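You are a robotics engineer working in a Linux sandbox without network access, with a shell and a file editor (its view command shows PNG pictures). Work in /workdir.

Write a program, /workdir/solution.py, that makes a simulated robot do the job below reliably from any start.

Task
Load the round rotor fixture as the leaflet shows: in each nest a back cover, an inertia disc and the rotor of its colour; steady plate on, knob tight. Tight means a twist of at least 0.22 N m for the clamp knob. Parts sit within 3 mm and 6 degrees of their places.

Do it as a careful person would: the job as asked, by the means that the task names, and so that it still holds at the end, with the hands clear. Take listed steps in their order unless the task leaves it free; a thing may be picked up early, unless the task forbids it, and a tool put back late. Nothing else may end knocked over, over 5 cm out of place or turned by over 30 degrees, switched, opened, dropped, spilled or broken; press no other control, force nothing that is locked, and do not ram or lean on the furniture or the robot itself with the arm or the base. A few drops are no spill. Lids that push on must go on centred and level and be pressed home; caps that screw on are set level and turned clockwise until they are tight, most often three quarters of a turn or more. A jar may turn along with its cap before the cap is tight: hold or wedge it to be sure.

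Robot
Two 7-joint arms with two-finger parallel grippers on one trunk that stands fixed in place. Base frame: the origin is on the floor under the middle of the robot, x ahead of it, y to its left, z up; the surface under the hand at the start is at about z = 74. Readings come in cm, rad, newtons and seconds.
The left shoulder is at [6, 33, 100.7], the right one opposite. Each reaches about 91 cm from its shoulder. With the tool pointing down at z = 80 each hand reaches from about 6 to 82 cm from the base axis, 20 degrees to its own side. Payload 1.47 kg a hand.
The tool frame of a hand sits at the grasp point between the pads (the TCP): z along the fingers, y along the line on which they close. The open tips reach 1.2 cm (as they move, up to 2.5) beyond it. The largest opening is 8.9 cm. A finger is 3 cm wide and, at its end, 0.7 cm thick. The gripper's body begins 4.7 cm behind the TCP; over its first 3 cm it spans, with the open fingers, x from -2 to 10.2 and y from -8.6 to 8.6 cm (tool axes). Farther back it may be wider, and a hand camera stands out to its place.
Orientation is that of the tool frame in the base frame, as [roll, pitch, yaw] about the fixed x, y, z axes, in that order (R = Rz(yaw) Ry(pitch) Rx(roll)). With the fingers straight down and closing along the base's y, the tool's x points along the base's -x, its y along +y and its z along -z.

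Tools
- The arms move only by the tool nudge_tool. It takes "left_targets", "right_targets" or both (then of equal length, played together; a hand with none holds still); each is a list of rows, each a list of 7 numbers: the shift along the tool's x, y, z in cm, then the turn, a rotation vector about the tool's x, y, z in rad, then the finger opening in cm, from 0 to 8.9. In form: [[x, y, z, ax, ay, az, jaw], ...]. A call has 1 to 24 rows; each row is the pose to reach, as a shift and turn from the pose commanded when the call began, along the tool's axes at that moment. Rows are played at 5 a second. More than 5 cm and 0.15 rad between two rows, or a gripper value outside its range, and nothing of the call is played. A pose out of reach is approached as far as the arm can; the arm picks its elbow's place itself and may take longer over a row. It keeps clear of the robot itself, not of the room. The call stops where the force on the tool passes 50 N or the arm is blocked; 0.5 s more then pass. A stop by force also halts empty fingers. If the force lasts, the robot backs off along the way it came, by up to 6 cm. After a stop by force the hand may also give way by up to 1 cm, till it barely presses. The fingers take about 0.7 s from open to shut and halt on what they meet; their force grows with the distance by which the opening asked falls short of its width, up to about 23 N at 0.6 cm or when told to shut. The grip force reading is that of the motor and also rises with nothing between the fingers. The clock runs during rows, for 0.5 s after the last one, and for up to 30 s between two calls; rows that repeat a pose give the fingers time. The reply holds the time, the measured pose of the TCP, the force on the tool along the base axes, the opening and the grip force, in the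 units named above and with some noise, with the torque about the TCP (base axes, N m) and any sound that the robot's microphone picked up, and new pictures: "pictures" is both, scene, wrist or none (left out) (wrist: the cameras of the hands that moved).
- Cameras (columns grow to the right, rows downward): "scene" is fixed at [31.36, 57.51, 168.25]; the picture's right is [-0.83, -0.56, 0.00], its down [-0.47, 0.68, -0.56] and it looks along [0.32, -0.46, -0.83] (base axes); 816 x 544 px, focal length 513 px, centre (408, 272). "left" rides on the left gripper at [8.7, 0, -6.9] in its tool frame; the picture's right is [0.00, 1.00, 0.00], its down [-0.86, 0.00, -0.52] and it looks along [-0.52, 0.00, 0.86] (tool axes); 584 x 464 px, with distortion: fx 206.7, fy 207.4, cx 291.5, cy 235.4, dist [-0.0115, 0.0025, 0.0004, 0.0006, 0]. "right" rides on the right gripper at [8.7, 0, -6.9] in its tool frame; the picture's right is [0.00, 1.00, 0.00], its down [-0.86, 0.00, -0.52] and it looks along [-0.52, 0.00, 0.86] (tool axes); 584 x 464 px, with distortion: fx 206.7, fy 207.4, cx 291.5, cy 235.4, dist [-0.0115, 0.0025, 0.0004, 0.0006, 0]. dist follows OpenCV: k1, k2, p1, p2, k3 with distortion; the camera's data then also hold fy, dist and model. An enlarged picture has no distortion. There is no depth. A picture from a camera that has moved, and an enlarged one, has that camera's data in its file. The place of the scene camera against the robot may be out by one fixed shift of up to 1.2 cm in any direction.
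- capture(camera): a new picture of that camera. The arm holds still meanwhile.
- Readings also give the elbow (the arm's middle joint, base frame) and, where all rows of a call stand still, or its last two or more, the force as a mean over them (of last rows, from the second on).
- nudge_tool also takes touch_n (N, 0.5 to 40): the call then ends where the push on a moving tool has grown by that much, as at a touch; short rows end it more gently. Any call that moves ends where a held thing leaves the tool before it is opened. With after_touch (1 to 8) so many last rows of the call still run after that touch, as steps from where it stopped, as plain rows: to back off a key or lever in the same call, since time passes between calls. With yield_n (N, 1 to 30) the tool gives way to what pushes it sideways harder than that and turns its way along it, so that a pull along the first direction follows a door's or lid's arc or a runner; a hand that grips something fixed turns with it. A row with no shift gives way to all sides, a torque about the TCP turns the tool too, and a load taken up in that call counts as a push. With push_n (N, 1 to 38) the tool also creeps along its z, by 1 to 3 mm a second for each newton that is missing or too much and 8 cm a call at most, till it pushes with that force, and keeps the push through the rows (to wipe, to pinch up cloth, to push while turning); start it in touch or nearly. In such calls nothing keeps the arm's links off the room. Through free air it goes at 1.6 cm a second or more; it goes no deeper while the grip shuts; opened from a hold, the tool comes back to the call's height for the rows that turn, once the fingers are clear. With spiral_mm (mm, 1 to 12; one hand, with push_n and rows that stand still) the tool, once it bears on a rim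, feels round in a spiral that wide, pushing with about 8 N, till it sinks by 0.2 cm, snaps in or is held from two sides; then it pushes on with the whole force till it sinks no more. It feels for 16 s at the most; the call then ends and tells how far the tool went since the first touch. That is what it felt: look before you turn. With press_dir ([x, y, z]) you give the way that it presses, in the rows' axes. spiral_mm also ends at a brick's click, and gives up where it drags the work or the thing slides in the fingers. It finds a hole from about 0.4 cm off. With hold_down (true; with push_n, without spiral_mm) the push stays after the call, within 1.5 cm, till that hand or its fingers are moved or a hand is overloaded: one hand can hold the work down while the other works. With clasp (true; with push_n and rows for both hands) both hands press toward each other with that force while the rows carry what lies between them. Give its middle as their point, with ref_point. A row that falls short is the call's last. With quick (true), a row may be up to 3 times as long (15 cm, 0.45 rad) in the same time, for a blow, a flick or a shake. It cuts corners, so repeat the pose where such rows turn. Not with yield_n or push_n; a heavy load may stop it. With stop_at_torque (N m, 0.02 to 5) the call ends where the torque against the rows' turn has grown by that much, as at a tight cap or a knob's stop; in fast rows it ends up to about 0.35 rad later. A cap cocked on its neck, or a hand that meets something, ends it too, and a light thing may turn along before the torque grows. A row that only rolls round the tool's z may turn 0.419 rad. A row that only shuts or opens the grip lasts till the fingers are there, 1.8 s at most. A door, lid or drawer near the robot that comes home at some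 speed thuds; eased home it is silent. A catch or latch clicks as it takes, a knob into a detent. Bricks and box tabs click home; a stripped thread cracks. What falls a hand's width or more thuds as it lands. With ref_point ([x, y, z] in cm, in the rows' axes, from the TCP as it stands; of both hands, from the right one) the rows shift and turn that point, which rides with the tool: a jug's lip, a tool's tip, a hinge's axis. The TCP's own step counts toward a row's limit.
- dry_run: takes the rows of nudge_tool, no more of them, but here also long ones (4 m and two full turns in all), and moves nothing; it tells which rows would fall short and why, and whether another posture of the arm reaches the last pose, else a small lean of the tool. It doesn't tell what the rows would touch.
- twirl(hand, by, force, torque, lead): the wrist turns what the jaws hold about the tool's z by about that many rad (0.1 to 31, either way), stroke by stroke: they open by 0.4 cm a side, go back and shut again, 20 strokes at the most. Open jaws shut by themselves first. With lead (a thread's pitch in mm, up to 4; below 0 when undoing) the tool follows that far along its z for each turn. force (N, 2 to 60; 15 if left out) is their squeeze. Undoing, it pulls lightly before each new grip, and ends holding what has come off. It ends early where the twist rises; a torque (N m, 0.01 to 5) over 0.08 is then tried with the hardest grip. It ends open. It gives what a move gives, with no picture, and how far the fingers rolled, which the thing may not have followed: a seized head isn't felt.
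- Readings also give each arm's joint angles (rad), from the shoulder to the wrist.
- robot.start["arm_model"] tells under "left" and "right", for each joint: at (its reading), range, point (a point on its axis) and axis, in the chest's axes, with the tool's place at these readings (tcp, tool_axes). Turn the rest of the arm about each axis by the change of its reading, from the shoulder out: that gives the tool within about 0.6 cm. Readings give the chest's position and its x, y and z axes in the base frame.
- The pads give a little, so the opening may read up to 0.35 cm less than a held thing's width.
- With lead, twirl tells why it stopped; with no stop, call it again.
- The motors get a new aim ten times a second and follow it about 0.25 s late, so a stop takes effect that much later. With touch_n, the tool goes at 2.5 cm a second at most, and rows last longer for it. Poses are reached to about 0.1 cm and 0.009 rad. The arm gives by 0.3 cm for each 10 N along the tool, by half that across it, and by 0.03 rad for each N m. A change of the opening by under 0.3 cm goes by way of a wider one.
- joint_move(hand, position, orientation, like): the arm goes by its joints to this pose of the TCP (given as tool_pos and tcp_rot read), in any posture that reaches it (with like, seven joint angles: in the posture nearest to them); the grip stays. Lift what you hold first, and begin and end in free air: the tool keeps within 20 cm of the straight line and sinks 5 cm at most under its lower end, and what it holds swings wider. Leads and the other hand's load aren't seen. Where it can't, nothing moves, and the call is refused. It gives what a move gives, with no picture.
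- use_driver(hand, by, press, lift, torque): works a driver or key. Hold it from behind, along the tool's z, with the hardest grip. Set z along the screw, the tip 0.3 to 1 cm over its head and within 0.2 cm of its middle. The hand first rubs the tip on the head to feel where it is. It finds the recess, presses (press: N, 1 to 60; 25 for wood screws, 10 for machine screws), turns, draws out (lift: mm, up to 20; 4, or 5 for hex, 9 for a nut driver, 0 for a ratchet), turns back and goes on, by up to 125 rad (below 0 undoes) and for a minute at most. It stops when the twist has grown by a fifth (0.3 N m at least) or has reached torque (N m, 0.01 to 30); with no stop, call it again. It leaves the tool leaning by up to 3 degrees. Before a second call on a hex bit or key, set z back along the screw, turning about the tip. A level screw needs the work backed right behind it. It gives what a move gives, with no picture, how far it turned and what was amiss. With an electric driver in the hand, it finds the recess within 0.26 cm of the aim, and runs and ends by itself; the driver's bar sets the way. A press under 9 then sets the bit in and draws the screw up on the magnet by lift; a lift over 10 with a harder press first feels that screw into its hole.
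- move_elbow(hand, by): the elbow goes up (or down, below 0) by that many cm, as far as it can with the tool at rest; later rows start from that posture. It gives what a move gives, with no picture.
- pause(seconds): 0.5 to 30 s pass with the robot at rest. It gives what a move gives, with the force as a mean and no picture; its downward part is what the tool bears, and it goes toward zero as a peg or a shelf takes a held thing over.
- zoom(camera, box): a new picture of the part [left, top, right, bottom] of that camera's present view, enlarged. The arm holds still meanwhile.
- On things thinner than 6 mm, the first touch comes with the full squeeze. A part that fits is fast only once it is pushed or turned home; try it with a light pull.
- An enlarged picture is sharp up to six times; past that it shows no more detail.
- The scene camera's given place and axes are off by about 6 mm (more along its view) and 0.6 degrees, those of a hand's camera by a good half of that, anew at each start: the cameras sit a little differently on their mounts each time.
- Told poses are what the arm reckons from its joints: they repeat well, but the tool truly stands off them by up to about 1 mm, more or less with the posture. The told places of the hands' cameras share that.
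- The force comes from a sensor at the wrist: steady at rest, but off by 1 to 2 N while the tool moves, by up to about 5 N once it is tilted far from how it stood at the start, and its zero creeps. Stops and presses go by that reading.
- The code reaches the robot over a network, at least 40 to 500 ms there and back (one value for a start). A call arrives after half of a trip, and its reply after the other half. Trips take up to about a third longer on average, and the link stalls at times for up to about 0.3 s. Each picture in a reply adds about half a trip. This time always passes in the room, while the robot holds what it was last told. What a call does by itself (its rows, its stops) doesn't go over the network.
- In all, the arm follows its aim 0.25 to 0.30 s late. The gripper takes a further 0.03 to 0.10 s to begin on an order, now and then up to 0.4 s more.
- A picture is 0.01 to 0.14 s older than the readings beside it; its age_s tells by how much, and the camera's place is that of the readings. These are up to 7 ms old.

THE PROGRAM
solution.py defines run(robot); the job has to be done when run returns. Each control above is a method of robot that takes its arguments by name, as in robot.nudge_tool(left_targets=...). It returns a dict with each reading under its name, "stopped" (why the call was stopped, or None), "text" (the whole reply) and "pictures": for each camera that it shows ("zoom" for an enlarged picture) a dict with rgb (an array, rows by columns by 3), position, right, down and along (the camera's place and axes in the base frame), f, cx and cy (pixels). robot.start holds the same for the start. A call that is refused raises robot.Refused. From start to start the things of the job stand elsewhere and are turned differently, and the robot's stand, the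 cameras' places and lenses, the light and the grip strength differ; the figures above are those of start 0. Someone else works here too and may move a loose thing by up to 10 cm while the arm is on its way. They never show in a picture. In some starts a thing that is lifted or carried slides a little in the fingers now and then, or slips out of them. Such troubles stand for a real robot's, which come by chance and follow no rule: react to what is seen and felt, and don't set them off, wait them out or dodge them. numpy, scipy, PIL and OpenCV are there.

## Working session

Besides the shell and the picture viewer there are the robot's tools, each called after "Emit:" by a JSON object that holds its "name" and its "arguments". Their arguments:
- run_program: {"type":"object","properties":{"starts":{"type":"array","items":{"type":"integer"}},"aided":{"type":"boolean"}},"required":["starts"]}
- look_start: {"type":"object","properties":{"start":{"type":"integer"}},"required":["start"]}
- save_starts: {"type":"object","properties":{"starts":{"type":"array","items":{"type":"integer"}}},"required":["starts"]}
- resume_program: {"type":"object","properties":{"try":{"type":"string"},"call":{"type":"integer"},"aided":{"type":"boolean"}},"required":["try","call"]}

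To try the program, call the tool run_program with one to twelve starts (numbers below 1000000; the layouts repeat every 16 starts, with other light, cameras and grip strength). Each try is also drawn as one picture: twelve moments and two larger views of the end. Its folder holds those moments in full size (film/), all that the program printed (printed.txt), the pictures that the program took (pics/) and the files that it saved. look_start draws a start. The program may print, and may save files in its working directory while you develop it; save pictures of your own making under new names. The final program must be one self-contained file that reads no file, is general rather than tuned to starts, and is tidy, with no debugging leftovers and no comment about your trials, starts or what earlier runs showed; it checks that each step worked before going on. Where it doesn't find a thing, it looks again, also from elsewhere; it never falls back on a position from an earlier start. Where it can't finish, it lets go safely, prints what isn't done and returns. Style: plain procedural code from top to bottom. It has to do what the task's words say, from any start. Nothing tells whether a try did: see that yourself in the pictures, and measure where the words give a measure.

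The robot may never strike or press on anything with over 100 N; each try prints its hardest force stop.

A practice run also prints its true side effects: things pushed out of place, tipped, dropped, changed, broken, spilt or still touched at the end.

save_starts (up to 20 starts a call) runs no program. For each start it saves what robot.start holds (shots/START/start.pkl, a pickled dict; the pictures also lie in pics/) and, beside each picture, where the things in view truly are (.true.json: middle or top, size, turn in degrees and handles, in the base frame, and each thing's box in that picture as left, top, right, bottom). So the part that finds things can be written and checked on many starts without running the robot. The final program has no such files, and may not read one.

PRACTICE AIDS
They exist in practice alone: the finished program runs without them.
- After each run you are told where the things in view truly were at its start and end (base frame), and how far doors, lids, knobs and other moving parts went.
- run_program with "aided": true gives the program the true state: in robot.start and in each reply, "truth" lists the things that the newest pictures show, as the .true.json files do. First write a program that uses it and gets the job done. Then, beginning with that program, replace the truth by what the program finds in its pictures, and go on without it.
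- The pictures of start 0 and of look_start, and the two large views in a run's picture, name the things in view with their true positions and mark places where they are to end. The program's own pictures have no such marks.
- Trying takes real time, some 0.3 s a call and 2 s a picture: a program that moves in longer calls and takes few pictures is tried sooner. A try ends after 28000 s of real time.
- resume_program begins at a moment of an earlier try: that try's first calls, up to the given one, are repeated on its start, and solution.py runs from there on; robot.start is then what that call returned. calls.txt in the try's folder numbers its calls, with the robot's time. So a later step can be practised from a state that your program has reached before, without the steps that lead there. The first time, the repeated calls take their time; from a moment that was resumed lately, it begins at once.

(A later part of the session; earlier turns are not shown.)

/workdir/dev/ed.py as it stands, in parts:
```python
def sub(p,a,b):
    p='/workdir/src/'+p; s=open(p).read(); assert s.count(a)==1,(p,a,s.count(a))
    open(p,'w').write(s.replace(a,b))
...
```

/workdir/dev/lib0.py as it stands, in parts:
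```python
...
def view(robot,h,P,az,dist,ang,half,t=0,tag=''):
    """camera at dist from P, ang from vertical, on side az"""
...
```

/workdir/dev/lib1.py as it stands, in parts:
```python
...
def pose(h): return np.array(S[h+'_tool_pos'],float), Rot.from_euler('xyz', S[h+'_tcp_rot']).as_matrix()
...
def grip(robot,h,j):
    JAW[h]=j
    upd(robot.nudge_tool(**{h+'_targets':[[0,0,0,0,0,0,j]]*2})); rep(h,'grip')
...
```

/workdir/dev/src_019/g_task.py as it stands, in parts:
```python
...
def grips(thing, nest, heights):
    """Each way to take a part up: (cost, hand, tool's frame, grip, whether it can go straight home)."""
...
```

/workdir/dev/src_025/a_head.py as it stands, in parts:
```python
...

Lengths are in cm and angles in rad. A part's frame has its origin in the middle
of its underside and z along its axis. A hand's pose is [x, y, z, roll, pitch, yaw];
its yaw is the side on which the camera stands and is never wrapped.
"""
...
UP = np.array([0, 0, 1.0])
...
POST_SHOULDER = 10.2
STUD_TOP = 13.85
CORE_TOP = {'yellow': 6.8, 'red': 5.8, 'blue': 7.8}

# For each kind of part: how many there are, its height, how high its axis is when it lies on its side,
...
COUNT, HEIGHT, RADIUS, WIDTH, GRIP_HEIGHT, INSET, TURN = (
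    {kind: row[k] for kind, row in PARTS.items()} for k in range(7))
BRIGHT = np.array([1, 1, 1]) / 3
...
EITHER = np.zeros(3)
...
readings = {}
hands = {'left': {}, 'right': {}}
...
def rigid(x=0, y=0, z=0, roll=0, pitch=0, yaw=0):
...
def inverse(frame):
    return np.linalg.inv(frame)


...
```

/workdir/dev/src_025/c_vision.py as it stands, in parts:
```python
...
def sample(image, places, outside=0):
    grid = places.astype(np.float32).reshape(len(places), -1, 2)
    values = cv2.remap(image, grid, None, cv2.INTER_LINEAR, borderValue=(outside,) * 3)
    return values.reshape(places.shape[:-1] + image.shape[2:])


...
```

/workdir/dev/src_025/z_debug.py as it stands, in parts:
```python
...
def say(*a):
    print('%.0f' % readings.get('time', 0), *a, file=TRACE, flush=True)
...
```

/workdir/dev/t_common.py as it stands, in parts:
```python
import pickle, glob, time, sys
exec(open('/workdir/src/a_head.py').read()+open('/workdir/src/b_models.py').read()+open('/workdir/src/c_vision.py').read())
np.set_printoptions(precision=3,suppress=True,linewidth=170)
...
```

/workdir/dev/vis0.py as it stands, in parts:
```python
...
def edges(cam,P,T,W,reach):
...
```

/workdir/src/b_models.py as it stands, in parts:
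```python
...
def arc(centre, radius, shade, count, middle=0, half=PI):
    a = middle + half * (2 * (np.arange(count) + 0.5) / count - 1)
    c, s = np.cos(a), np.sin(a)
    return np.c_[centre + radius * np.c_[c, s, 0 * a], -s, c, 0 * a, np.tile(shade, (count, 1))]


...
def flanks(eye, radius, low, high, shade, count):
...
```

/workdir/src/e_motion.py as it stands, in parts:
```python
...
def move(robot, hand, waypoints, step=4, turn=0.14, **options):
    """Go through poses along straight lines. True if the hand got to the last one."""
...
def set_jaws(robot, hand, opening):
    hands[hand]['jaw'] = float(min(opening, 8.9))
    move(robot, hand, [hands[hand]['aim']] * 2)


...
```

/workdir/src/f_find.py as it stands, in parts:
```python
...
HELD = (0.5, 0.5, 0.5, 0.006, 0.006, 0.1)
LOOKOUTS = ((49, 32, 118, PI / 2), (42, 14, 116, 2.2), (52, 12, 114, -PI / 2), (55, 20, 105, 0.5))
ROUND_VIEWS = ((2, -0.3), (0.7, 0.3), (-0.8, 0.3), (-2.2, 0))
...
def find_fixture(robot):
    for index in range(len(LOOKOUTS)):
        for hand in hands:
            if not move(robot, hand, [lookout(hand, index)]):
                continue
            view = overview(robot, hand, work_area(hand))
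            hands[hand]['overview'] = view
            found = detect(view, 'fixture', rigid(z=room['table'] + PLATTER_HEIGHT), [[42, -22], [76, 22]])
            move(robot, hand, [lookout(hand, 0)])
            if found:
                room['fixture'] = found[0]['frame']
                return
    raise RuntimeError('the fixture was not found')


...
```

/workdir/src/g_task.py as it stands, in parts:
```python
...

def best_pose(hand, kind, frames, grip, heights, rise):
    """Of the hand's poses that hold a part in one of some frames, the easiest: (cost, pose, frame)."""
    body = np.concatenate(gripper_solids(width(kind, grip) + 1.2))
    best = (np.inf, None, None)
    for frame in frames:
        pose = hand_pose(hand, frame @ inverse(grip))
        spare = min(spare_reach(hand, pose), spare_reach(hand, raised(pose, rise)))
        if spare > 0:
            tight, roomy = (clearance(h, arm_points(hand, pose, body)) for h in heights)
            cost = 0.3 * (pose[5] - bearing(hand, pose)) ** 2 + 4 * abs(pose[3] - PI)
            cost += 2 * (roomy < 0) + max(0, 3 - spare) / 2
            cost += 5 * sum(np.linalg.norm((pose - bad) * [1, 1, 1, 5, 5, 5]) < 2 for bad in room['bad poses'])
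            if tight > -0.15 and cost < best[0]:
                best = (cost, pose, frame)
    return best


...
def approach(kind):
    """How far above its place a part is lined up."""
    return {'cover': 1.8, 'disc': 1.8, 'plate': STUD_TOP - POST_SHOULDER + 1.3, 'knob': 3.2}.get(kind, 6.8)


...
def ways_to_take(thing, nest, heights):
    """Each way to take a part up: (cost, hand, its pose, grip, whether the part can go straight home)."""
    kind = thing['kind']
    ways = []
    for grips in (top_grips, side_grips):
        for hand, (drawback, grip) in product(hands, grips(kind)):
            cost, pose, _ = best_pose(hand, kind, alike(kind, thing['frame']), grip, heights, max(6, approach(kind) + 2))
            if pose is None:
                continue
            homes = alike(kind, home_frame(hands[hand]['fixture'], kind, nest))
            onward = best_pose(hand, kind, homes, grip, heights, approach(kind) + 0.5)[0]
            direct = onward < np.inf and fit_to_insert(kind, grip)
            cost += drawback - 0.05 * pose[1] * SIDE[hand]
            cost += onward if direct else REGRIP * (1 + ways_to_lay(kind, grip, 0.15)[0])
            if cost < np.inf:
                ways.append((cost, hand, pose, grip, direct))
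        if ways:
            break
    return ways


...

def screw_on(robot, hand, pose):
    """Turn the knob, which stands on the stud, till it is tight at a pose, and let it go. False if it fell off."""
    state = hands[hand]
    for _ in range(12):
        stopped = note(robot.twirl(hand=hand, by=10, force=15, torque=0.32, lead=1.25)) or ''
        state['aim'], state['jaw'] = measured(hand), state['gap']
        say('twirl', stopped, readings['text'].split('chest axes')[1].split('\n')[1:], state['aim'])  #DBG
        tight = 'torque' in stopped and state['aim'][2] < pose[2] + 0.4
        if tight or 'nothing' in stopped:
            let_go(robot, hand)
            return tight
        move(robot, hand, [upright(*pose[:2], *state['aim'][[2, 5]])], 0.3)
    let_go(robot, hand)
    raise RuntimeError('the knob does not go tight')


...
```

```bash
cd /workdir; grep -h twirl runs/029_start54/trace.txt runs/029_start57/trace.txt | cut -c1-420; ls runs/029_start54; tail -22 runs/029_start54/calls.txt | cut -c1-200; cat dev/resume.py; python3 -m pyflakes --version
```

```text
770 twirl  ['fingers rolled: 10.001', 'strokes: 5'] [63.59  -4.54  92.66   3.14  -0.017 -0.185]
812 twirl  ['fingers rolled: 10.001', 'strokes: 5'] [63.51  -4.56  92.44   3.148  0.01  -0.768]
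853 twirl  ['fingers rolled: 10.001', 'strokes: 5'] [63.52  -4.58  92.34   3.136  0.012 -1.349]
901 twirl the twist at the wrist rose to the torque asked for ['fingers rolled: 7.802', 'strokes: 5', 'stopped: the twist at the wrist rose to the torque asked for'] [63.53  -4.52  92.22   3.137  0.01   0.969]
798 twirl  ['fingers rolled: 10.001', 'strokes: 5'] [58.57  -4.44  92.38   3.153  0.005 -0.187]
839 twirl  ['fingers rolled: 10.001', 'strokes: 5'] [58.54  -4.43  92.29   3.142  0.01  -0.761]
879 twirl  ['fingers rolled: 10.001', 'strokes: 5'] [58.56  -4.43  92.14   3.131 -0.003 -1.334]
926 twirl the twist at the wrist rose to the torque asked for ['fingers rolled: 7.819', 'strokes: 5', 'stopped: the twist at the wrist rose to the torque asked for'] [58.52  -4.45  91.9    3.14   0.018  1.058]
calls.txt
film
film.png
log.pkl
pics
printed.txt
solution.py
trace.txt
316 719.1 s nudge_tool
317 720.8 s nudge_tool
318 722.2 s pause
319 722.5 s zoom
320 724.0 s nudge_tool
321 725.3 s nudge_tool
322 729.4 s nudge_tool
323 769.6 s twirl
324 770.7 s nudge_tool
325 811.6 s twirl
326 812.7 s nudge_tool
327 853.1 s twirl
328 854.2 s nudge_tool
329 900.6 s twirl
330 902.1 s nudge_tool
331 903.6 s nudge_tool
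332 905.0 s pause
333 905.3 s zoom
334 910.2 s nudge_tool
335 911.4 s joint_move
336 913.2 s nudge_tool
337 914.3 s joint_move

def restore(robot, run, call):
    import copy
    L = pickle.load(open('/workdir/runs/%s/log.pkl' % run, 'rb'))
    note(robot.start)
    room.update(L['room'])
    S = L['states'][call]
    for h in hands:
        hands[h].update(S['hands'][h]); hands[h]['lens'] = L['lens'][h]
    things[:] = S['things']
    CALLS[0] = call
python3.13: No module named pyflakes
```

```bash
cd /workdir; cat > solution.py <<'E'
import numpy as np
def run(robot):
    r = robot.start
    hand = min(('left', 'right'), key=lambda h: r[h + '_tool_pos'][2])
    def knob():
        return [(t['centre'], t['yaw']) for t in robot.capture(camera='scene')['truth'] if 'knob' in t['name']]
    def show(tag):
        r = robot.pause(seconds=1)
        print(tag, 'torque', r[hand + '_wrist_torque'], 'yaw', r[hand + '_tcp_rot'][2], 'gap', r[hand + '_finger_gap'], knob())
    show('open')
    robot.nudge_tool(**{hand + '_targets': [[0, 0, 0, 0, 0, 0, 0]] * 3})
    show('shut')
    for k in range(12):
        robot.nudge_tool(**{hand + '_targets': [[0, 0, 0, 0, 0, 0.012, 0]] * 2})
        show('step %d' % k)
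    robot.nudge_tool(**{hand + '_targets': [[0, 0, 0, 0, 0, 0, 6]] * 3})
    show('open')
E
```

```text
(no output)
```

Emit:
{"name": "resume_program", "arguments": {"try": "029_start54", "call": 329, "aided": true}}

```text
start 54: the program ran to its end; ended at 958 s after 44 calls; force stops 0; side effects: none; picture: runs/030_start54/film.png
truly, at the start (base frame, cm): small back cover middle [54.0, 13.2, 74.9], turned -92.0 degrees; small inertia disc middle [67.6, 14.6, 74.7], turned -59.0 degrees; red banded short rotor middle [73.7, -38.7, 80.8], turned -103.0 degrees; small back cover middle [54.8, 23.9, 74.9], turned 113.0 degrees; small inertia disc middle [66.5, 27.3, 74.7], turned -97.0 degrees; yellow banded short rotor middle [76.4, -27.0, 80.8], turned -103.0 degrees; small back cover middle [72.4, 38.4, 74.9], turned -176.0 degrees; small inertia disc middle [49.4, 39.2, 74.7], turned 154.0 degrees; blue banded short rotor middle [75.0, -32.9, 80.8], turned -103.0 degrees; steady plate middle [55.2, -24.9, 75.1], turned 106.0 degrees; clamp knob middle [56.1, -49.9, 75.2], turned -138.0 degrees
truly, at the end (base frame, cm): small back cover middle [70.2, -4.5, 77.5], turned 180.0 degrees; small inertia disc middle [60.2, -10.2, 78.6], turned -128.0 degrees; red banded short rotor middle [60.1, 1.2, 83.2], turned -123.0 degrees; small back cover middle [60.2, -10.1, 77.5], turned -30.0 degrees; small inertia disc middle [60.2, 1.2, 78.6], turned 0.0 degrees; yellow banded short rotor middle [70.2, -4.5, 83.2], turned -103.0 degrees; small back cover middle [60.2, 1.2, 77.5], turned -60.0 degrees; small inertia disc middle [70.2, -4.5, 78.6], turned 79.0 degrees; blue banded short rotor middle [60.2, -10.2, 83.2], turned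 57.0 degrees; steady plate middle [62.6, -5.9, 87.9], turned 150.0 degrees; clamp knob middle [63.5, -4.5, 90.2], turned -108.0 degrees; rotor fixture leaflet middle [91.7, 8.9, 87.3], turned -71.0 degrees; short rotor holder middle [75.0, -32.9, 75.4], turned -103.0 degrees
open torque [0.0, 0.0, 0.0] yaw 0.969 gap 5.15 [([63.5, -4.5, 90.2], -104.0)]
shut torque [0.01, -0.12, -0.03] yaw 0.971 gap 3.48 [([63.5, -4.5, 90.2], -104.0)]
step 0 torque [-0.11, -0.2, 0.09] yaw 0.959 gap 3.48 [([63.5, -4.5, 90.2], -105.0)]
step 1 torque [0.05, 0.07, 0.05] yaw 0.944 gap 3.48 [([63.5, -4.5, 90.2], -105.0)]
step 2 torque [-0.1, 0.02, 0.16] yaw 0.939 gap 3.48 [([63.5, -4.5, 90.2], -105.0)]
step 3 torque [0.09, 0.15, 0.06] yaw 0.923 gap 3.48 [([63.5, -4.5, 90.2], -106.0)]
step 4 torque [-0.04, -0.05, 0.23] yaw 0.915 gap 3.48 [([63.5, -4.5, 90.2], -106.0)]
step 5 torque [-0.1, -0.17, 0.15] yaw 0.9 gap 3.48 [([63.5, -4.5, 90.2], -107.0)]
step 6 torque [0.21, 0.1, 0.06] yaw 0.89 gap 3.48 [([63.5, -4.5, 90.2], -107.0)]
step 7 torque [0.22, 0.25, 0.01] yaw 0.878 gap 3.48 [([63.5, -4.5, 90.2], -107.0)]
step 8 torque [0.12, 0.22, 0.09] yaw 0.862 gap 3.48 [([63.5, -4.5, 90.2], -107.0)]
step 9 torque [-0.06, 0.03, 0.12] yaw 0.857 gap 3.48 [([63.5, -4.5, 90.2], -108.0)]
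step 10 torque [-0.11, -0.15, 0.19] yaw 0.841 gap 3.48 [([63.5, -4.5, 90.2], -108.0)]
step 11 torque [0.19, 0.1, 0.13] yaw 0.827 gap 3.48 [([63.5, -4.5, 90.2], -108.0)]
open torque [-0.02, -0.02, 0.0] yaw 0.826 gap 6.0 [([63.5, -4.5, 90.2], -108.0)]
```

```bash
cd /workdir; cat > solution.py <<'E'
import numpy as np
def run(robot):
    r = robot.start
    hand = min(('left', 'right'), key=lambda h: r[h + '_tool_pos'][2])
    print([t for t in robot.capture(camera='scene')['truth'] if 'knob' in t['name']])
    def knob():
        return [t['yaw'] for t in robot.capture(camera='scene')['truth'] if 'knob' in t['name']]
    def show(tag, r):
        print(tag, 'tq', r[hand + '_wrist_torque'], 'f', r[hand + '_ft_force'], 'yaw %.1f' % np.degrees(r[hand + '_tcp_rot'][2]), 'gap', r[hand + '_finger_gap'], knob(), r['stopped'] or '')
    show('shut', robot.nudge_tool(**{hand + '_targets': [[0, 0, 0, 0, 0, 0, 0]] * 3}))
    for k in range(14):
        show('cw %d' % k, robot.nudge_tool(**{hand + '_targets': [[0, 0, 0, 0, 0, 0.02 * j, 0] for j in (1, 2)]}))
    show('open', robot.nudge_tool(**{hand + '_targets': [[0, 0, 0, 0, 0, 0, 6]] * 3}))
    show('shut', robot.nudge_tool(**{hand + '_targets': [[0, 0, 0, 0, 0, 0, 0]] * 3}))
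    for k in range(22):
        show('ccw %d' % k, robot.nudge_tool(**{hand + '_targets': [[0, 0, 0, 0, 0, -0.03 * j, 0] for j in (1, 2)]}))
    show('open', robot.nudge_tool(**{hand + '_targets': [[0, 0, 0, 0, 0, 0, 6]] * 3}))
E
```

```text
(no output)
```

Emit:
{"name": "resume_program", "arguments": {"try": "029_start54", "call": 329, "aided": true}}

```text
start 54: the program ran to its end; ended at 980 s after 81 calls; force stops 0; side effects: none; picture: runs/031_start54/film.png
truly, at the start (base frame, cm): small back cover middle [54.0, 13.2, 74.9], turned -92.0 degrees; small inertia disc middle [67.6, 14.6, 74.7], turned -59.0 degrees; red banded short rotor middle [73.7, -38.7, 80.8], turned -103.0 degrees; small back cover middle [54.8, 23.9, 74.9], turned 113.0 degrees; small inertia disc middle [66.5, 27.3, 74.7], turned -97.0 degrees; yellow banded short rotor middle [76.4, -27.0, 80.8], turned -103.0 degrees; small back cover middle [72.4, 38.4, 74.9], turned -176.0 degrees; small inertia disc middle [49.4, 39.2, 74.7], turned 154.0 degrees; blue banded short rotor middle [75.0, -32.9, 80.8], turned -103.0 degrees; steady plate middle [55.2, -24.9, 75.1], turned 106.0 degrees; clamp knob middle [56.1, -49.9, 75.2], turned -138.0 degrees
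truly, at the end (base frame, cm): small back cover middle [70.2, -4.5, 77.5], turned 180.0 degrees; small inertia disc middle [60.2, -10.2, 78.6], turned -128.0 degrees; red banded short rotor middle [60.1, 1.2, 83.2], turned -123.0 degrees; small back cover middle [60.2, -10.1, 77.5], turned -30.0 degrees; small inertia disc middle [60.2, 1.2, 78.6], turned 0.0 degrees; yellow banded short rotor middle [70.2, -4.5, 83.2], turned -103.0 degrees; small back cover middle [60.2, 1.2, 77.5], turned -60.0 degrees; small inertia disc middle [70.2, -4.5, 78.6], turned 79.0 degrees; blue banded short rotor middle [60.2, -10.2, 83.2], turned 57.0 degrees; steady plate middle [62.6, -5.9, 87.9], turned 150.0 degrees; clamp knob middle [63.5, -4.5, 90.2], turned -44.0 degrees; rotor fixture leaflet middle [91.7, 8.9, 87.3], turned -71.0 degrees; short rotor holder middle [75.0, -32.9, 75.4], turned -103.0 degrees
q [-0.02, 0.03, 0.3] f [0.5, -0.1, 0.2] yaw 40.2 gap 3.48 [-108.0] 
cw 7 tq [-0.01, -0.03, 0.25] f [1.7, 0.8, 0.3] yaw 37.6 gap 3.48 [-108.0] 
cw 8 tq [-0.05, -0.05, 0.26] f [0.6, 0.3, 0.4] yaw 35.6 gap 3.48 [-109.0] 
cw 9 tq [0.11, 0.1, 0.23] f [0.1, -0.5, 0.7] yaw 33.2 gap 3.48 [-109.0] 
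cw 10 tq [-0.11, -0.06, 0.28] f [0.8, 0.6, 0.5] yaw 30.8 gap 3.48 [-109.0] 
cw 11 tq [-0.06, -0.04, 0.36] f [0.0, -0.5, 0.4] yaw 28.9 gap 3.48 [-109.0] 
cw 12 tq [0.07, 0.03, 0.32] f [0.1, -0.7, 0.6] yaw 26.4 gap 3.48 [-110.0] 
cw 13 tq [-0.03, 0.01, 0.33] f [-0.4, -0.2, 0.6] yaw 24.0 gap 3.48 [-110.0] 
open tq [-0.03, -0.03, 0.0] f [0.0, 0.2, 0.1] yaw 23.2 gap 5.95 [-110.0] 
shut tq [0.3, 0.13, -0.09] f [0.3, -0.4, 0.2] yaw 23.2 gap 3.48 [-110.0] 
ccw 0 tq [0.01, 0.01, -0.32] f [0.0, 0.1, 0.3] yaw 26.1 gap 3.48 [-110.0] 
ccw 1 tq [0.03, 0.0, -0.29] f [0.4, 0.3, 0.4] yaw 29.9 gap 3.48 [-109.0] 
ccw 2 tq [-0.02, -0.02, -0.32] f [-0.4, 0.0, 0.5] yaw 33.1 gap 3.48 [-109.0] 
ccw 3 tq [-0.1, -0.11, -0.26] f [0.0, 0.6, 0.2] yaw 36.6 gap 3.48 [-106.0] 
ccw 4 tq [-0.16, -0.14, -0.15] f [0.6, 1.0, 0.2] yaw 40.2 gap 3.48 [-103.0] 
ccw 5 tq [-0.13, -0.1, -0.08] f [-0.9, 0.0, 1.1] yaw 43.8 gap 3.48 [-99.0] 
ccw 6 tq [0.04, 0.04, -0.1] f [0.0, -0.1, 0.7] yaw 47.5 gap 3.48 [-95.0] 
ccw 7 tq [-0.05, -0.01, -0.07] f [0.0, 0.6, 0.3] yaw 50.7 gap 3.48 [-92.0] 
ccw 8 tq [0.01, -0.01, -0.06] f [0.1, 0.0, 0.4] yaw 54.3 gap 3.48 [-89.0] 
ccw 9 tq [-0.03, -0.03, -0.06] f [0.0, 0.0, 0.4] yaw 57.8 gap 3.48 [-85.0] 
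ccw 10 tq [-0.03, -0.02, -0.03] f [0.1, 0.2, 0.6] yaw 61.2 gap 3.48 [-82.0] 
ccw 11 tq [-0.09, 0.05, -0.03] f [0.2, 0.6, 0.1] yaw 64.7 gap 3.48 [-78.0] 
ccw 12 tq [-0.03, -0.01, -0.02] f [0.0, 0.3, 0.4] yaw 68.3 gap 3.48 [-75.0] 
ccw 13 tq [-0.02, -0.02, -0.02] f [-0.4, 0.3, 0.2] yaw 71.3 gap 3.48 [-72.0] 
ccw 14 tq [-0.04, -0.17, -0.01] f [-0.9, -0.4, 0.1] yaw 74.9 gap 3.48 [-68.0] 
ccw 15 tq [-0.02, -0.01, -0.01] f [0.0, -0.1, 0.1] yaw 78.3 gap 3.48 [-65.0] 
ccw 16 tq [-0.02, -0.02, -0.03] f [-0.1, 0.3, 0.2] yaw 81.6 gap 3.48 [-61.0] 
ccw 17 tq [0.0, -0.02, -0.03] f [-0.2, 0.1, 0.2] yaw 85.3 gap 3.48 [-58.0] 
ccw 18 tq [-0.06, -0.25, 0.0] f [-1.6, -0.5, 0.1] yaw 88.5 gap 3.48 [-54.0] 
ccw 19 tq [-0.03, -0.01, -0.02] f [-0.1, 0.1, 0.1] yaw 92.1 gap 3.48 [-51.0] 
ccw 20 tq [-0.02, 0.02, -0.02] f [0.2, 0.0, 0.1] yaw 95.4 gap 3.48 [-48.0] 
ccw 21 tq [0.04, -0.01, -0.03] f [0.1, -0.1, 0.3] yaw 99.3 gap 3.48 [-44.0] 
open tq [-0.03, -0.01, 0.0] f [0.1, 0.2, 0.0] yaw 99.3 gap 6.0 [-44.0]
```

```bash
cd /workdir; head -12 runs/031_start54/printed.txt | cut -c1-400; cat > solution.py <<'E'
import numpy as np
def run(robot):
    r = robot.start
    hand = min(('left', 'right'), key=lambda h: r[h + '_tool_pos'][2])
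    def knob():
        return [t['yaw'] for t in robot.capture(camera='scene')['truth'] if 'knob' in t['name']]
    def show(tag, r):
        print(tag, 'tq', r[hand + '_wrist_torque'][2], 'yaw %.1f' % np.degrees(r[hand + '_tcp_rot'][2]), 'gap', r[hand + '_finger_gap'], r[hand + '_finger_force'], knob(), (r['stopped'] or '')[:90])
    def rows(step, n, jaw=0): return {hand + '_targets': [[0, 0, 0, 0, 0, step * (j + 1), jaw] for j in range(n)]}
    show('shut', robot.nudge_tool(**rows(0, 3)))
    show('undo', robot.nudge_tool(**rows(-0.05, 14)))
    for tq in (0.06, 0.1, 0.14, 0.18, 0.22, 0.26, 0.3, 0.34):
        robot.nudge_tool(**rows(0, 3, 5)); robot.nudge_tool(**rows(0, 3))
        show('to %.2f' % tq, robot.nudge_tool(**rows(0.012, 24), stop_at_torque=tq))
    robot.nudge_tool(**rows(0, 3, 5))
    for tq in (0.32, 0.4, 0.5):
        show('twirl %.2f' % tq, robot.twirl(hand=hand, by=1.5, force=60, torque=tq, lead=1.25))
E
```

```text
[{'name': 'clamp knob', 'centre': [63.5, -4.5, 90.2], 'size': [3.5, 3.5, 2.4], 'yaw': -104.0, 'tilt': 0, 'foot_top_z': [89.0, 91.4]}]
shut tq [-0.05, -0.17, 0.02] f [0.1, 0.4, 0.5] yaw 55.6 gap 3.48 [-104.0] 
cw 0 tq [0.01, -0.03, 0.32] f [1.1, -0.1, 0.3] yaw 53.9 gap 3.48 [-106.0] 
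cw 1 tq [0.05, 0.03, 0.29] f [0.1, -0.4, 0.6] yaw 51.7 gap 3.48 [-106.0] 
cw 2 tq [-0.05, -0.02, 0.38] f [0.3, -0.1, 0.3] yaw 49.4 gap 3.48 [-107.0] 
cw 3 tq [-0.03, -0.03, 0.38] f [0.4, -0.3, 0.4] yaw 47.1 gap 3.48 [-107.0] 
cw 4 tq [-0.06, -0.06, 0.34] f [0.5, 0.1, 0.6] yaw 44.8 gap 3.48 [-108.0] 
cw 5 tq [-0.02, 0.03, 0.32] f [0.2, 0.2, 0.3] yaw 42.2 gap 3.48 [-108.0] 
cw 6 tq [-0.02, 0.03, 0.3] f [0.5, -0.1, 0.2] yaw 40.2 gap 3.48 [-108.0] 
cw 7 tq [-0.01, -0.03, 0.25] f [1.7, 0.8, 0.3] yaw 37.6 gap 3.48 [-108.0] 
cw 8 tq [-0.05, -0.05, 0.26] f [0.6, 0.3, 0.4] yaw 35.6 gap 3.48 [-109.0] 
cw 9 tq [0.11, 0.1, 0.23] f [0.1, -0.5, 0.7] yaw 33.2 gap 3.48 [-109.0] 
```

Emit:
{"name": "resume_program", "arguments": {"try": "029_start54", "call": 329, "aided": true}}

```text
start 54: the program ran to its end; ended at 1018 s after 43 calls; force stops 0; side effects: none; picture: runs/032_start54/film.png
truly, at the start (base frame, cm): small back cover middle [54.0, 13.2, 74.9], turned -92.0 degrees; small inertia disc middle [67.6, 14.6, 74.7], turned -59.0 degrees; red banded short rotor middle [73.7, -38.7, 80.8], turned -103.0 degrees; small back cover middle [54.8, 23.9, 74.9], turned 113.0 degrees; small inertia disc middle [66.5, 27.3, 74.7], turned -97.0 degrees; yellow banded short rotor middle [76.4, -27.0, 80.8], turned -103.0 degrees; small back cover middle [72.4, 38.4, 74.9], turned -176.0 degrees; small inertia disc middle [49.4, 39.2, 74.7], turned 154.0 degrees; blue banded short rotor middle [75.0, -32.9, 80.8], turned -103.0 degrees; steady plate middle [55.2, -24.9, 75.1], turned 106.0 degrees; clamp knob middle [56.1, -49.9, 75.2], turned -138.0 degrees
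truly, at the end (base frame, cm): small back cover middle [70.2, -4.5, 77.5], turned 180.0 degrees; small inertia disc middle [60.2, -10.2, 78.6], turned -128.0 degrees; red banded short rotor middle [60.1, 1.2, 83.2], turned -123.0 degrees; small back cover middle [60.2, -10.1, 77.5], turned -30.0 degrees; small inertia disc middle [60.2, 1.2, 78.6], turned 0.0 degrees; yellow banded short rotor middle [70.2, -4.5, 83.2], turned -103.0 degrees; small back cover middle [60.2, 1.2, 77.5], turned -60.0 degrees; small inertia disc middle [70.2, -4.5, 78.6], turned 79.0 degrees; blue banded short rotor middle [60.2, -10.2, 83.2], turned 57.0 degrees; steady plate middle [62.6, -5.9, 87.9], turned 150.0 degrees; clamp knob middle [63.5, -4.5, 90.2], turned -111.0 degrees; rotor fixture leaflet middle [91.7, 8.9, 87.3], turned -71.0 degrees; short rotor holder middle [75.0, -32.9, 75.4], turned -103.0 degrees
shut tq -0.03 yaw 55.6 gap 3.48 27.9 [-104.0] 
undo tq -0.04 yaw 95.7 gap 3.48 28.0 [-64.0] 
to 0.06 tq 0.04 yaw 79.1 gap 3.48 27.5 [-81.0] 
to 0.10 tq -0.04 yaw 68.2 gap 3.48 27.9 [-92.0] stopped in row 17 (right hand): the torque grew by the amount asked; the commanded pose is
to 0.14 tq -0.06 yaw 65.5 gap 3.48 27.8 [-95.0] stopped in row 6 (right hand): the torque grew by the amount asked; the commanded pose is 
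to 0.18 tq -0.14 yaw 61.1 gap 3.48 28.1 [-99.0] stopped in row 8 (right hand): the torque grew by the amount asked; the commanded pose is 
to 0.22 tq 0.05 yaw 57.1 gap 3.48 28.0 [-103.0] stopped in row 8 (right hand): the torque grew by the amount asked; the commanded pose is 
to 0.26 tq 0.0 yaw 55.3 gap 3.48 27.5 [-105.0] stopped in row 4 (right hand): the torque grew by the amount asked; the commanded pose is 
to 0.30 tq -0.07 yaw 52.0 gap 3.48 27.7 [-106.0] stopped in row 7 (right hand): the torque grew by the amount asked; the commanded pose is 
to 0.34 tq -0.09 yaw 51.2 gap 3.48 28.2 [-106.0] stopped in row 3 (right hand): the torque grew by the amount asked; the commanded pose is 
twirl 0.32 tq 0.0 yaw 49.3 gap 5.2 0.0 [-108.0] the twist at the wrist rose to the torque asked for
twirl 0.40 tq 0.0 yaw -40.3 gap 5.2 0.0 [-110.0] 
twirl 0.50 tq 0.01 yaw -126.6 gap 5.15 0.1 [-111.0]
```

```bash
cd /workdir; python3 - <<'E'
import sys; sys.path.insert(0,'dev')
from ed import *
sub('g_task.py','''def screw_on(robot, hand, pose):''','''def twist_withstood(robot, hand):
    """Turn the knob on in short steps with the hardest grip. Gives the twist that it then withstands at rest."""
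    set_jaws(robot, hand, 0)
    twists = []
    while len(twists) < 5 or len(twists) < 16 and np.median(twists[-3:]) < 1.4 * TIGHT:
        move(robot, hand, [hands[hand]['aim'] - [0, 0, 0, 0, 0, 0.04]], turn=0.02)
        twists.append(readings[hand + '_wrist_torque'][2])
    say('NOTE twists', twists, 'grip', readings[hand + '_finger_force'], 'knob yaw', [t['yaw'] for t in robot.capture(camera='scene').get('truth', []) if 'knob' in t['name']])  #DBG
    return np.median(twists[-3:])


def screw_on(robot, hand, pose):''')
sub('g_task.py',"force=15, torque=0.32, lead=1.25)","force=15, torque=1.2 * TIGHT, lead=1.25)")
sub('g_task.py',"tight = 'torque' in stopped and state['aim'][2] < pose[2] + 0.4\n","tight = 'torque' in stopped and state['aim'][2] < pose[2] + 0.4 and twist_withstood(robot, hand) > TIGHT\n")
sub('a_head.py',"STUD_TOP = 13.85\n","STUD_TOP = 13.85\nTIGHT = 0.22\n")
sub('a_head.py',"Lengths are in cm and angles in rad. A part's frame has its origin in the middle\nof its underside and z along its axis. A hand's pose is [x, y, z, roll, pitch, yaw];\nits yaw is the side on which the camera stands and is never wrapped.",
"Lengths are in cm, angles in rad and twists in N m. A part's frame has its origin in\nthe middle of its underside and z along its axis. A hand's pose is [x, y, z, roll,\npitch, yaw]; its yaw is the side on which the camera stands and is never wrapped.")
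E
dev/build.sh final; awk 'length>120{print FILENAME": "FNR": "$0}' solution.py; python3 - <<'E'
import ast,re,collections
s=open('/workdir/solution.py').read(); t=ast.parse(s)
names=collections.Counter(n.id for n in ast.walk(t) if isinstance(n,ast.Name) and isinstance(n.ctx,ast.Load))
for n in t.body:
    if isinstance(n,ast.FunctionDef):
        if not names[n.name]: print('unused fn',n.name)
        loads={x.id for x in ast.walk(n) if isinstance(x,ast.Name) and isinstance(x.ctx,ast.Load)}
        for x in ast.walk(n):
            if isinstance(x,ast.Name) and isinstance(x.ctx,ast.Store) and x.id not in loads and x.id!='_': print('unused local',n.name,x.id)
            if isinstance(x,ast.arg) and x.arg not in loads: print('unused arg',n.name,x.arg)
    if isinstance(n,ast.Assign):
        for x in ast.walk(n):
            if isinstance(x,ast.Name) and isinstance(x.ctx,ast.Store) and not names[x.id]: print('unused global',x.id)
L=s.split('\n')
for i,l in enumerate(L):
    if (l.startswith('def ') or re.match(r'# [A-Z][\w ,]{3,40}$',l)) and not (L[i-1]=='' and (L[i-2]=='' or L[i-2].startswith('#')) and L[i-3]!='' or L[i-2].startswith('#')): print('spacing',i+1,l)
E
```

```text
1483 solution.py
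solution.py: 193:         return np.r_[edges[(outline != 0) & past_boss], arc(0.04 * UP, 1.09, EITHER, 16), arc(0.06 * UP, 0.43, BRIGHT, 10)]
solution.py: 195:         return np.r_[edges[outline != 0], arc(0.03 * UP, 1.1, EITHER, 8, a, 0.9), flanks(eye, 1.1, 0.05, 0.4, EITHER, 2)]
solution.py: 385:                 rise = sample(shades, places + offsets[::every], np.nan) - sample(shades, places - offsets[::every], np.nan)
solution.py: 452:             'support': close.sum() - 0.6 * (in_sight.sum() - close.sum()), 'points': own[close], 'seen': seen[close], 'normals': normals[close]}
solution.py: 743:         points = solid[(solid[:, 2] > level) & (away @ view['camera'][:3, 2] > 1) & (np.linalg.norm(away, axis=1) < within)]
solution.py: 1064:         grips += [(drawback + 3 * (side + end) + abs(tilt - 0.9), inverse(rigid(yaw=TURN[kind]) @ rigid(x, 0, z) @ tool))
solution.py: 1128:             cost, pose, _ = best_pose(hand, kind, alike(kind, thing['frame']), grip, heights, max(6, approach(kind) + 2))
unused fn run
spacing 620 # Moving and looking
spacing 754 # Taking stock
spacing 1017 # Planning a grip
```

```bash
cd /workdir; python3 - <<'E'
import sys; sys.path.insert(0,'dev')
from ed import *
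sub('b_models.py' if 'past_boss' in open('src/b_models.py').read() else 'a_head.py',"""        return np.r_[edges[(outline != 0) & past_boss], arc(0.04 * UP, 1.09, EITHER, 16), arc(0.06 * UP, 0.43, BRIGHT, 10)]
    if slope < 0.3:
        return np.r_[edges[outline != 0], arc(0.03 * UP, 1.1, EITHER, 8, a, 0.9), flanks(eye, 1.1, 0.05, 0.4, EITHER, 2)]
""","""        return np.r_[edges[(outline != 0) & past_boss], arc(0.04 * UP, 1.09, EITHER, 16),
                     arc(0.06 * UP, 0.43, BRIGHT, 10)]
    if slope < 0.3:
        return np.r_[edges[outline != 0], arc(0.03 * UP, 1.1, EITHER, 8, a, 0.9),
                     flanks(eye, 1.1, 0.05, 0.4, EITHER, 2)]
""")
sub('c_vision.py',"""                rise = sample(shades, places + offsets[::every], np.nan) - sample(shades, places - offsets[::every], np.nan)
""","""                left, right = (sample(shades, places + way * offsets[::every], np.nan) for way in (1, -1))
                rise = left - right
""")
sub('c_vision.py',"""(in_sight.sum() - close.sum()), 'points': own[close], 'seen'""","""(in_sight.sum() - close.sum()),
            'points': own[close], 'seen'""")
sub('e_motion.py',"""        points = solid[(solid[:, 2] > level) & (away @ view['camera'][:3, 2] > 1) & (np.linalg.norm(away, axis=1) < within)]
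""","""        in_front = (away @ view['camera'][:3, 2] > 1) & (np.linalg.norm(away, axis=1) < within)
        points = solid[in_front & (solid[:, 2] > level)]
""")
sub('g_task.py',"""        grips += [(drawback + 3 * (side + end) + abs(tilt - 0.9), inverse(rigid(yaw=TURN[kind]) @ rigid(x, 0, z) @ tool))
                  for drawback, z in places]
""","""        for drawback, z in places:
            grip = inverse(rigid(yaw=TURN[kind]) @ rigid(x, 0, z) @ tool)
            grips.append((drawback + 3 * (side + end) + abs(tilt - 0.9), grip))
""")
sub('g_task.py',"""    kind = thing['kind']
    ways = []
""","""    kind = thing['kind']
    rise = max(6, approach(kind) + 2)
    ways = []
""")
sub('g_task.py',"grip, heights, max(6, approach(kind) + 2))","grip, heights, rise)")
sub('f_find.py',"[[42, -22], [76, 22]])","SHARED_REACH)")
sub('f_find.py',"LOOKOUTS = (","SHARED_REACH = ((42, -22), (76, 22))\nLOOKOUTS = (")
for f in ('e_motion.py','f_find.py','g_task.py'):
    p='src/'+f; s=open(p).read(); open(p,'w').write('\n\n'+s.lstrip('\n'))
E
dev/build.sh final; awk 'length>120{print FILENAME": "FNR": "$0}' solution.py; grep -n -B3 -A2 -E '^# [A-Z][a-z ]{3,40}$' solution.py | head -80; dev/build.sh
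```

```text
1494 solution.py
46-room = {}
47-
48-
49:# Geometry
50-
51-def rigid(x=0, y=0, z=0, roll=0, pitch=0, yaw=0):
--
311-    return finger + [solid * [1, -1, 1] for solid in finger] + body
312-
313-
314:# Finding things in a picture
315-
316-# The turn after which a thing looks the same, and how far from its axis that shows.
--
471-    return *frames(solution.x), np.median(abs(solution.fun))
472-
473-
474:# Where the hands can go
475-
476-CELL = 0.25
--
622-    return None
623-
624-
625:# Moving and looking
626-
627-USUAL_POSTURE = [0, -0.6, 0, 2.2, 0, 1.5, 0]
--
758-    return hiding(view, solids, points[:, 2].max() + 0.2, np.linalg.norm(points - view['camera'][:3, 3], axis=1).max())
759-
760-
761:# Taking stock
762-
763-FLAT = (1, 1, 0.02, 1e-3, 1e-3, 0.3)
--
1023-            return
1024-
1025-
1026:# Planning a grip
1027-
1028-REGRIP = 20
--
1177-    return free[0] if free else load['origin']
1178-
1179-
1180:# Handling a part
1181-
1182-def nearest_alike(kind, frame, model):
--
1441-    raise RuntimeError('a part would not go in')
1442-
1443-
1444:# The job
1445-
1446-def get_ready(robot):
1574 solution.py
```

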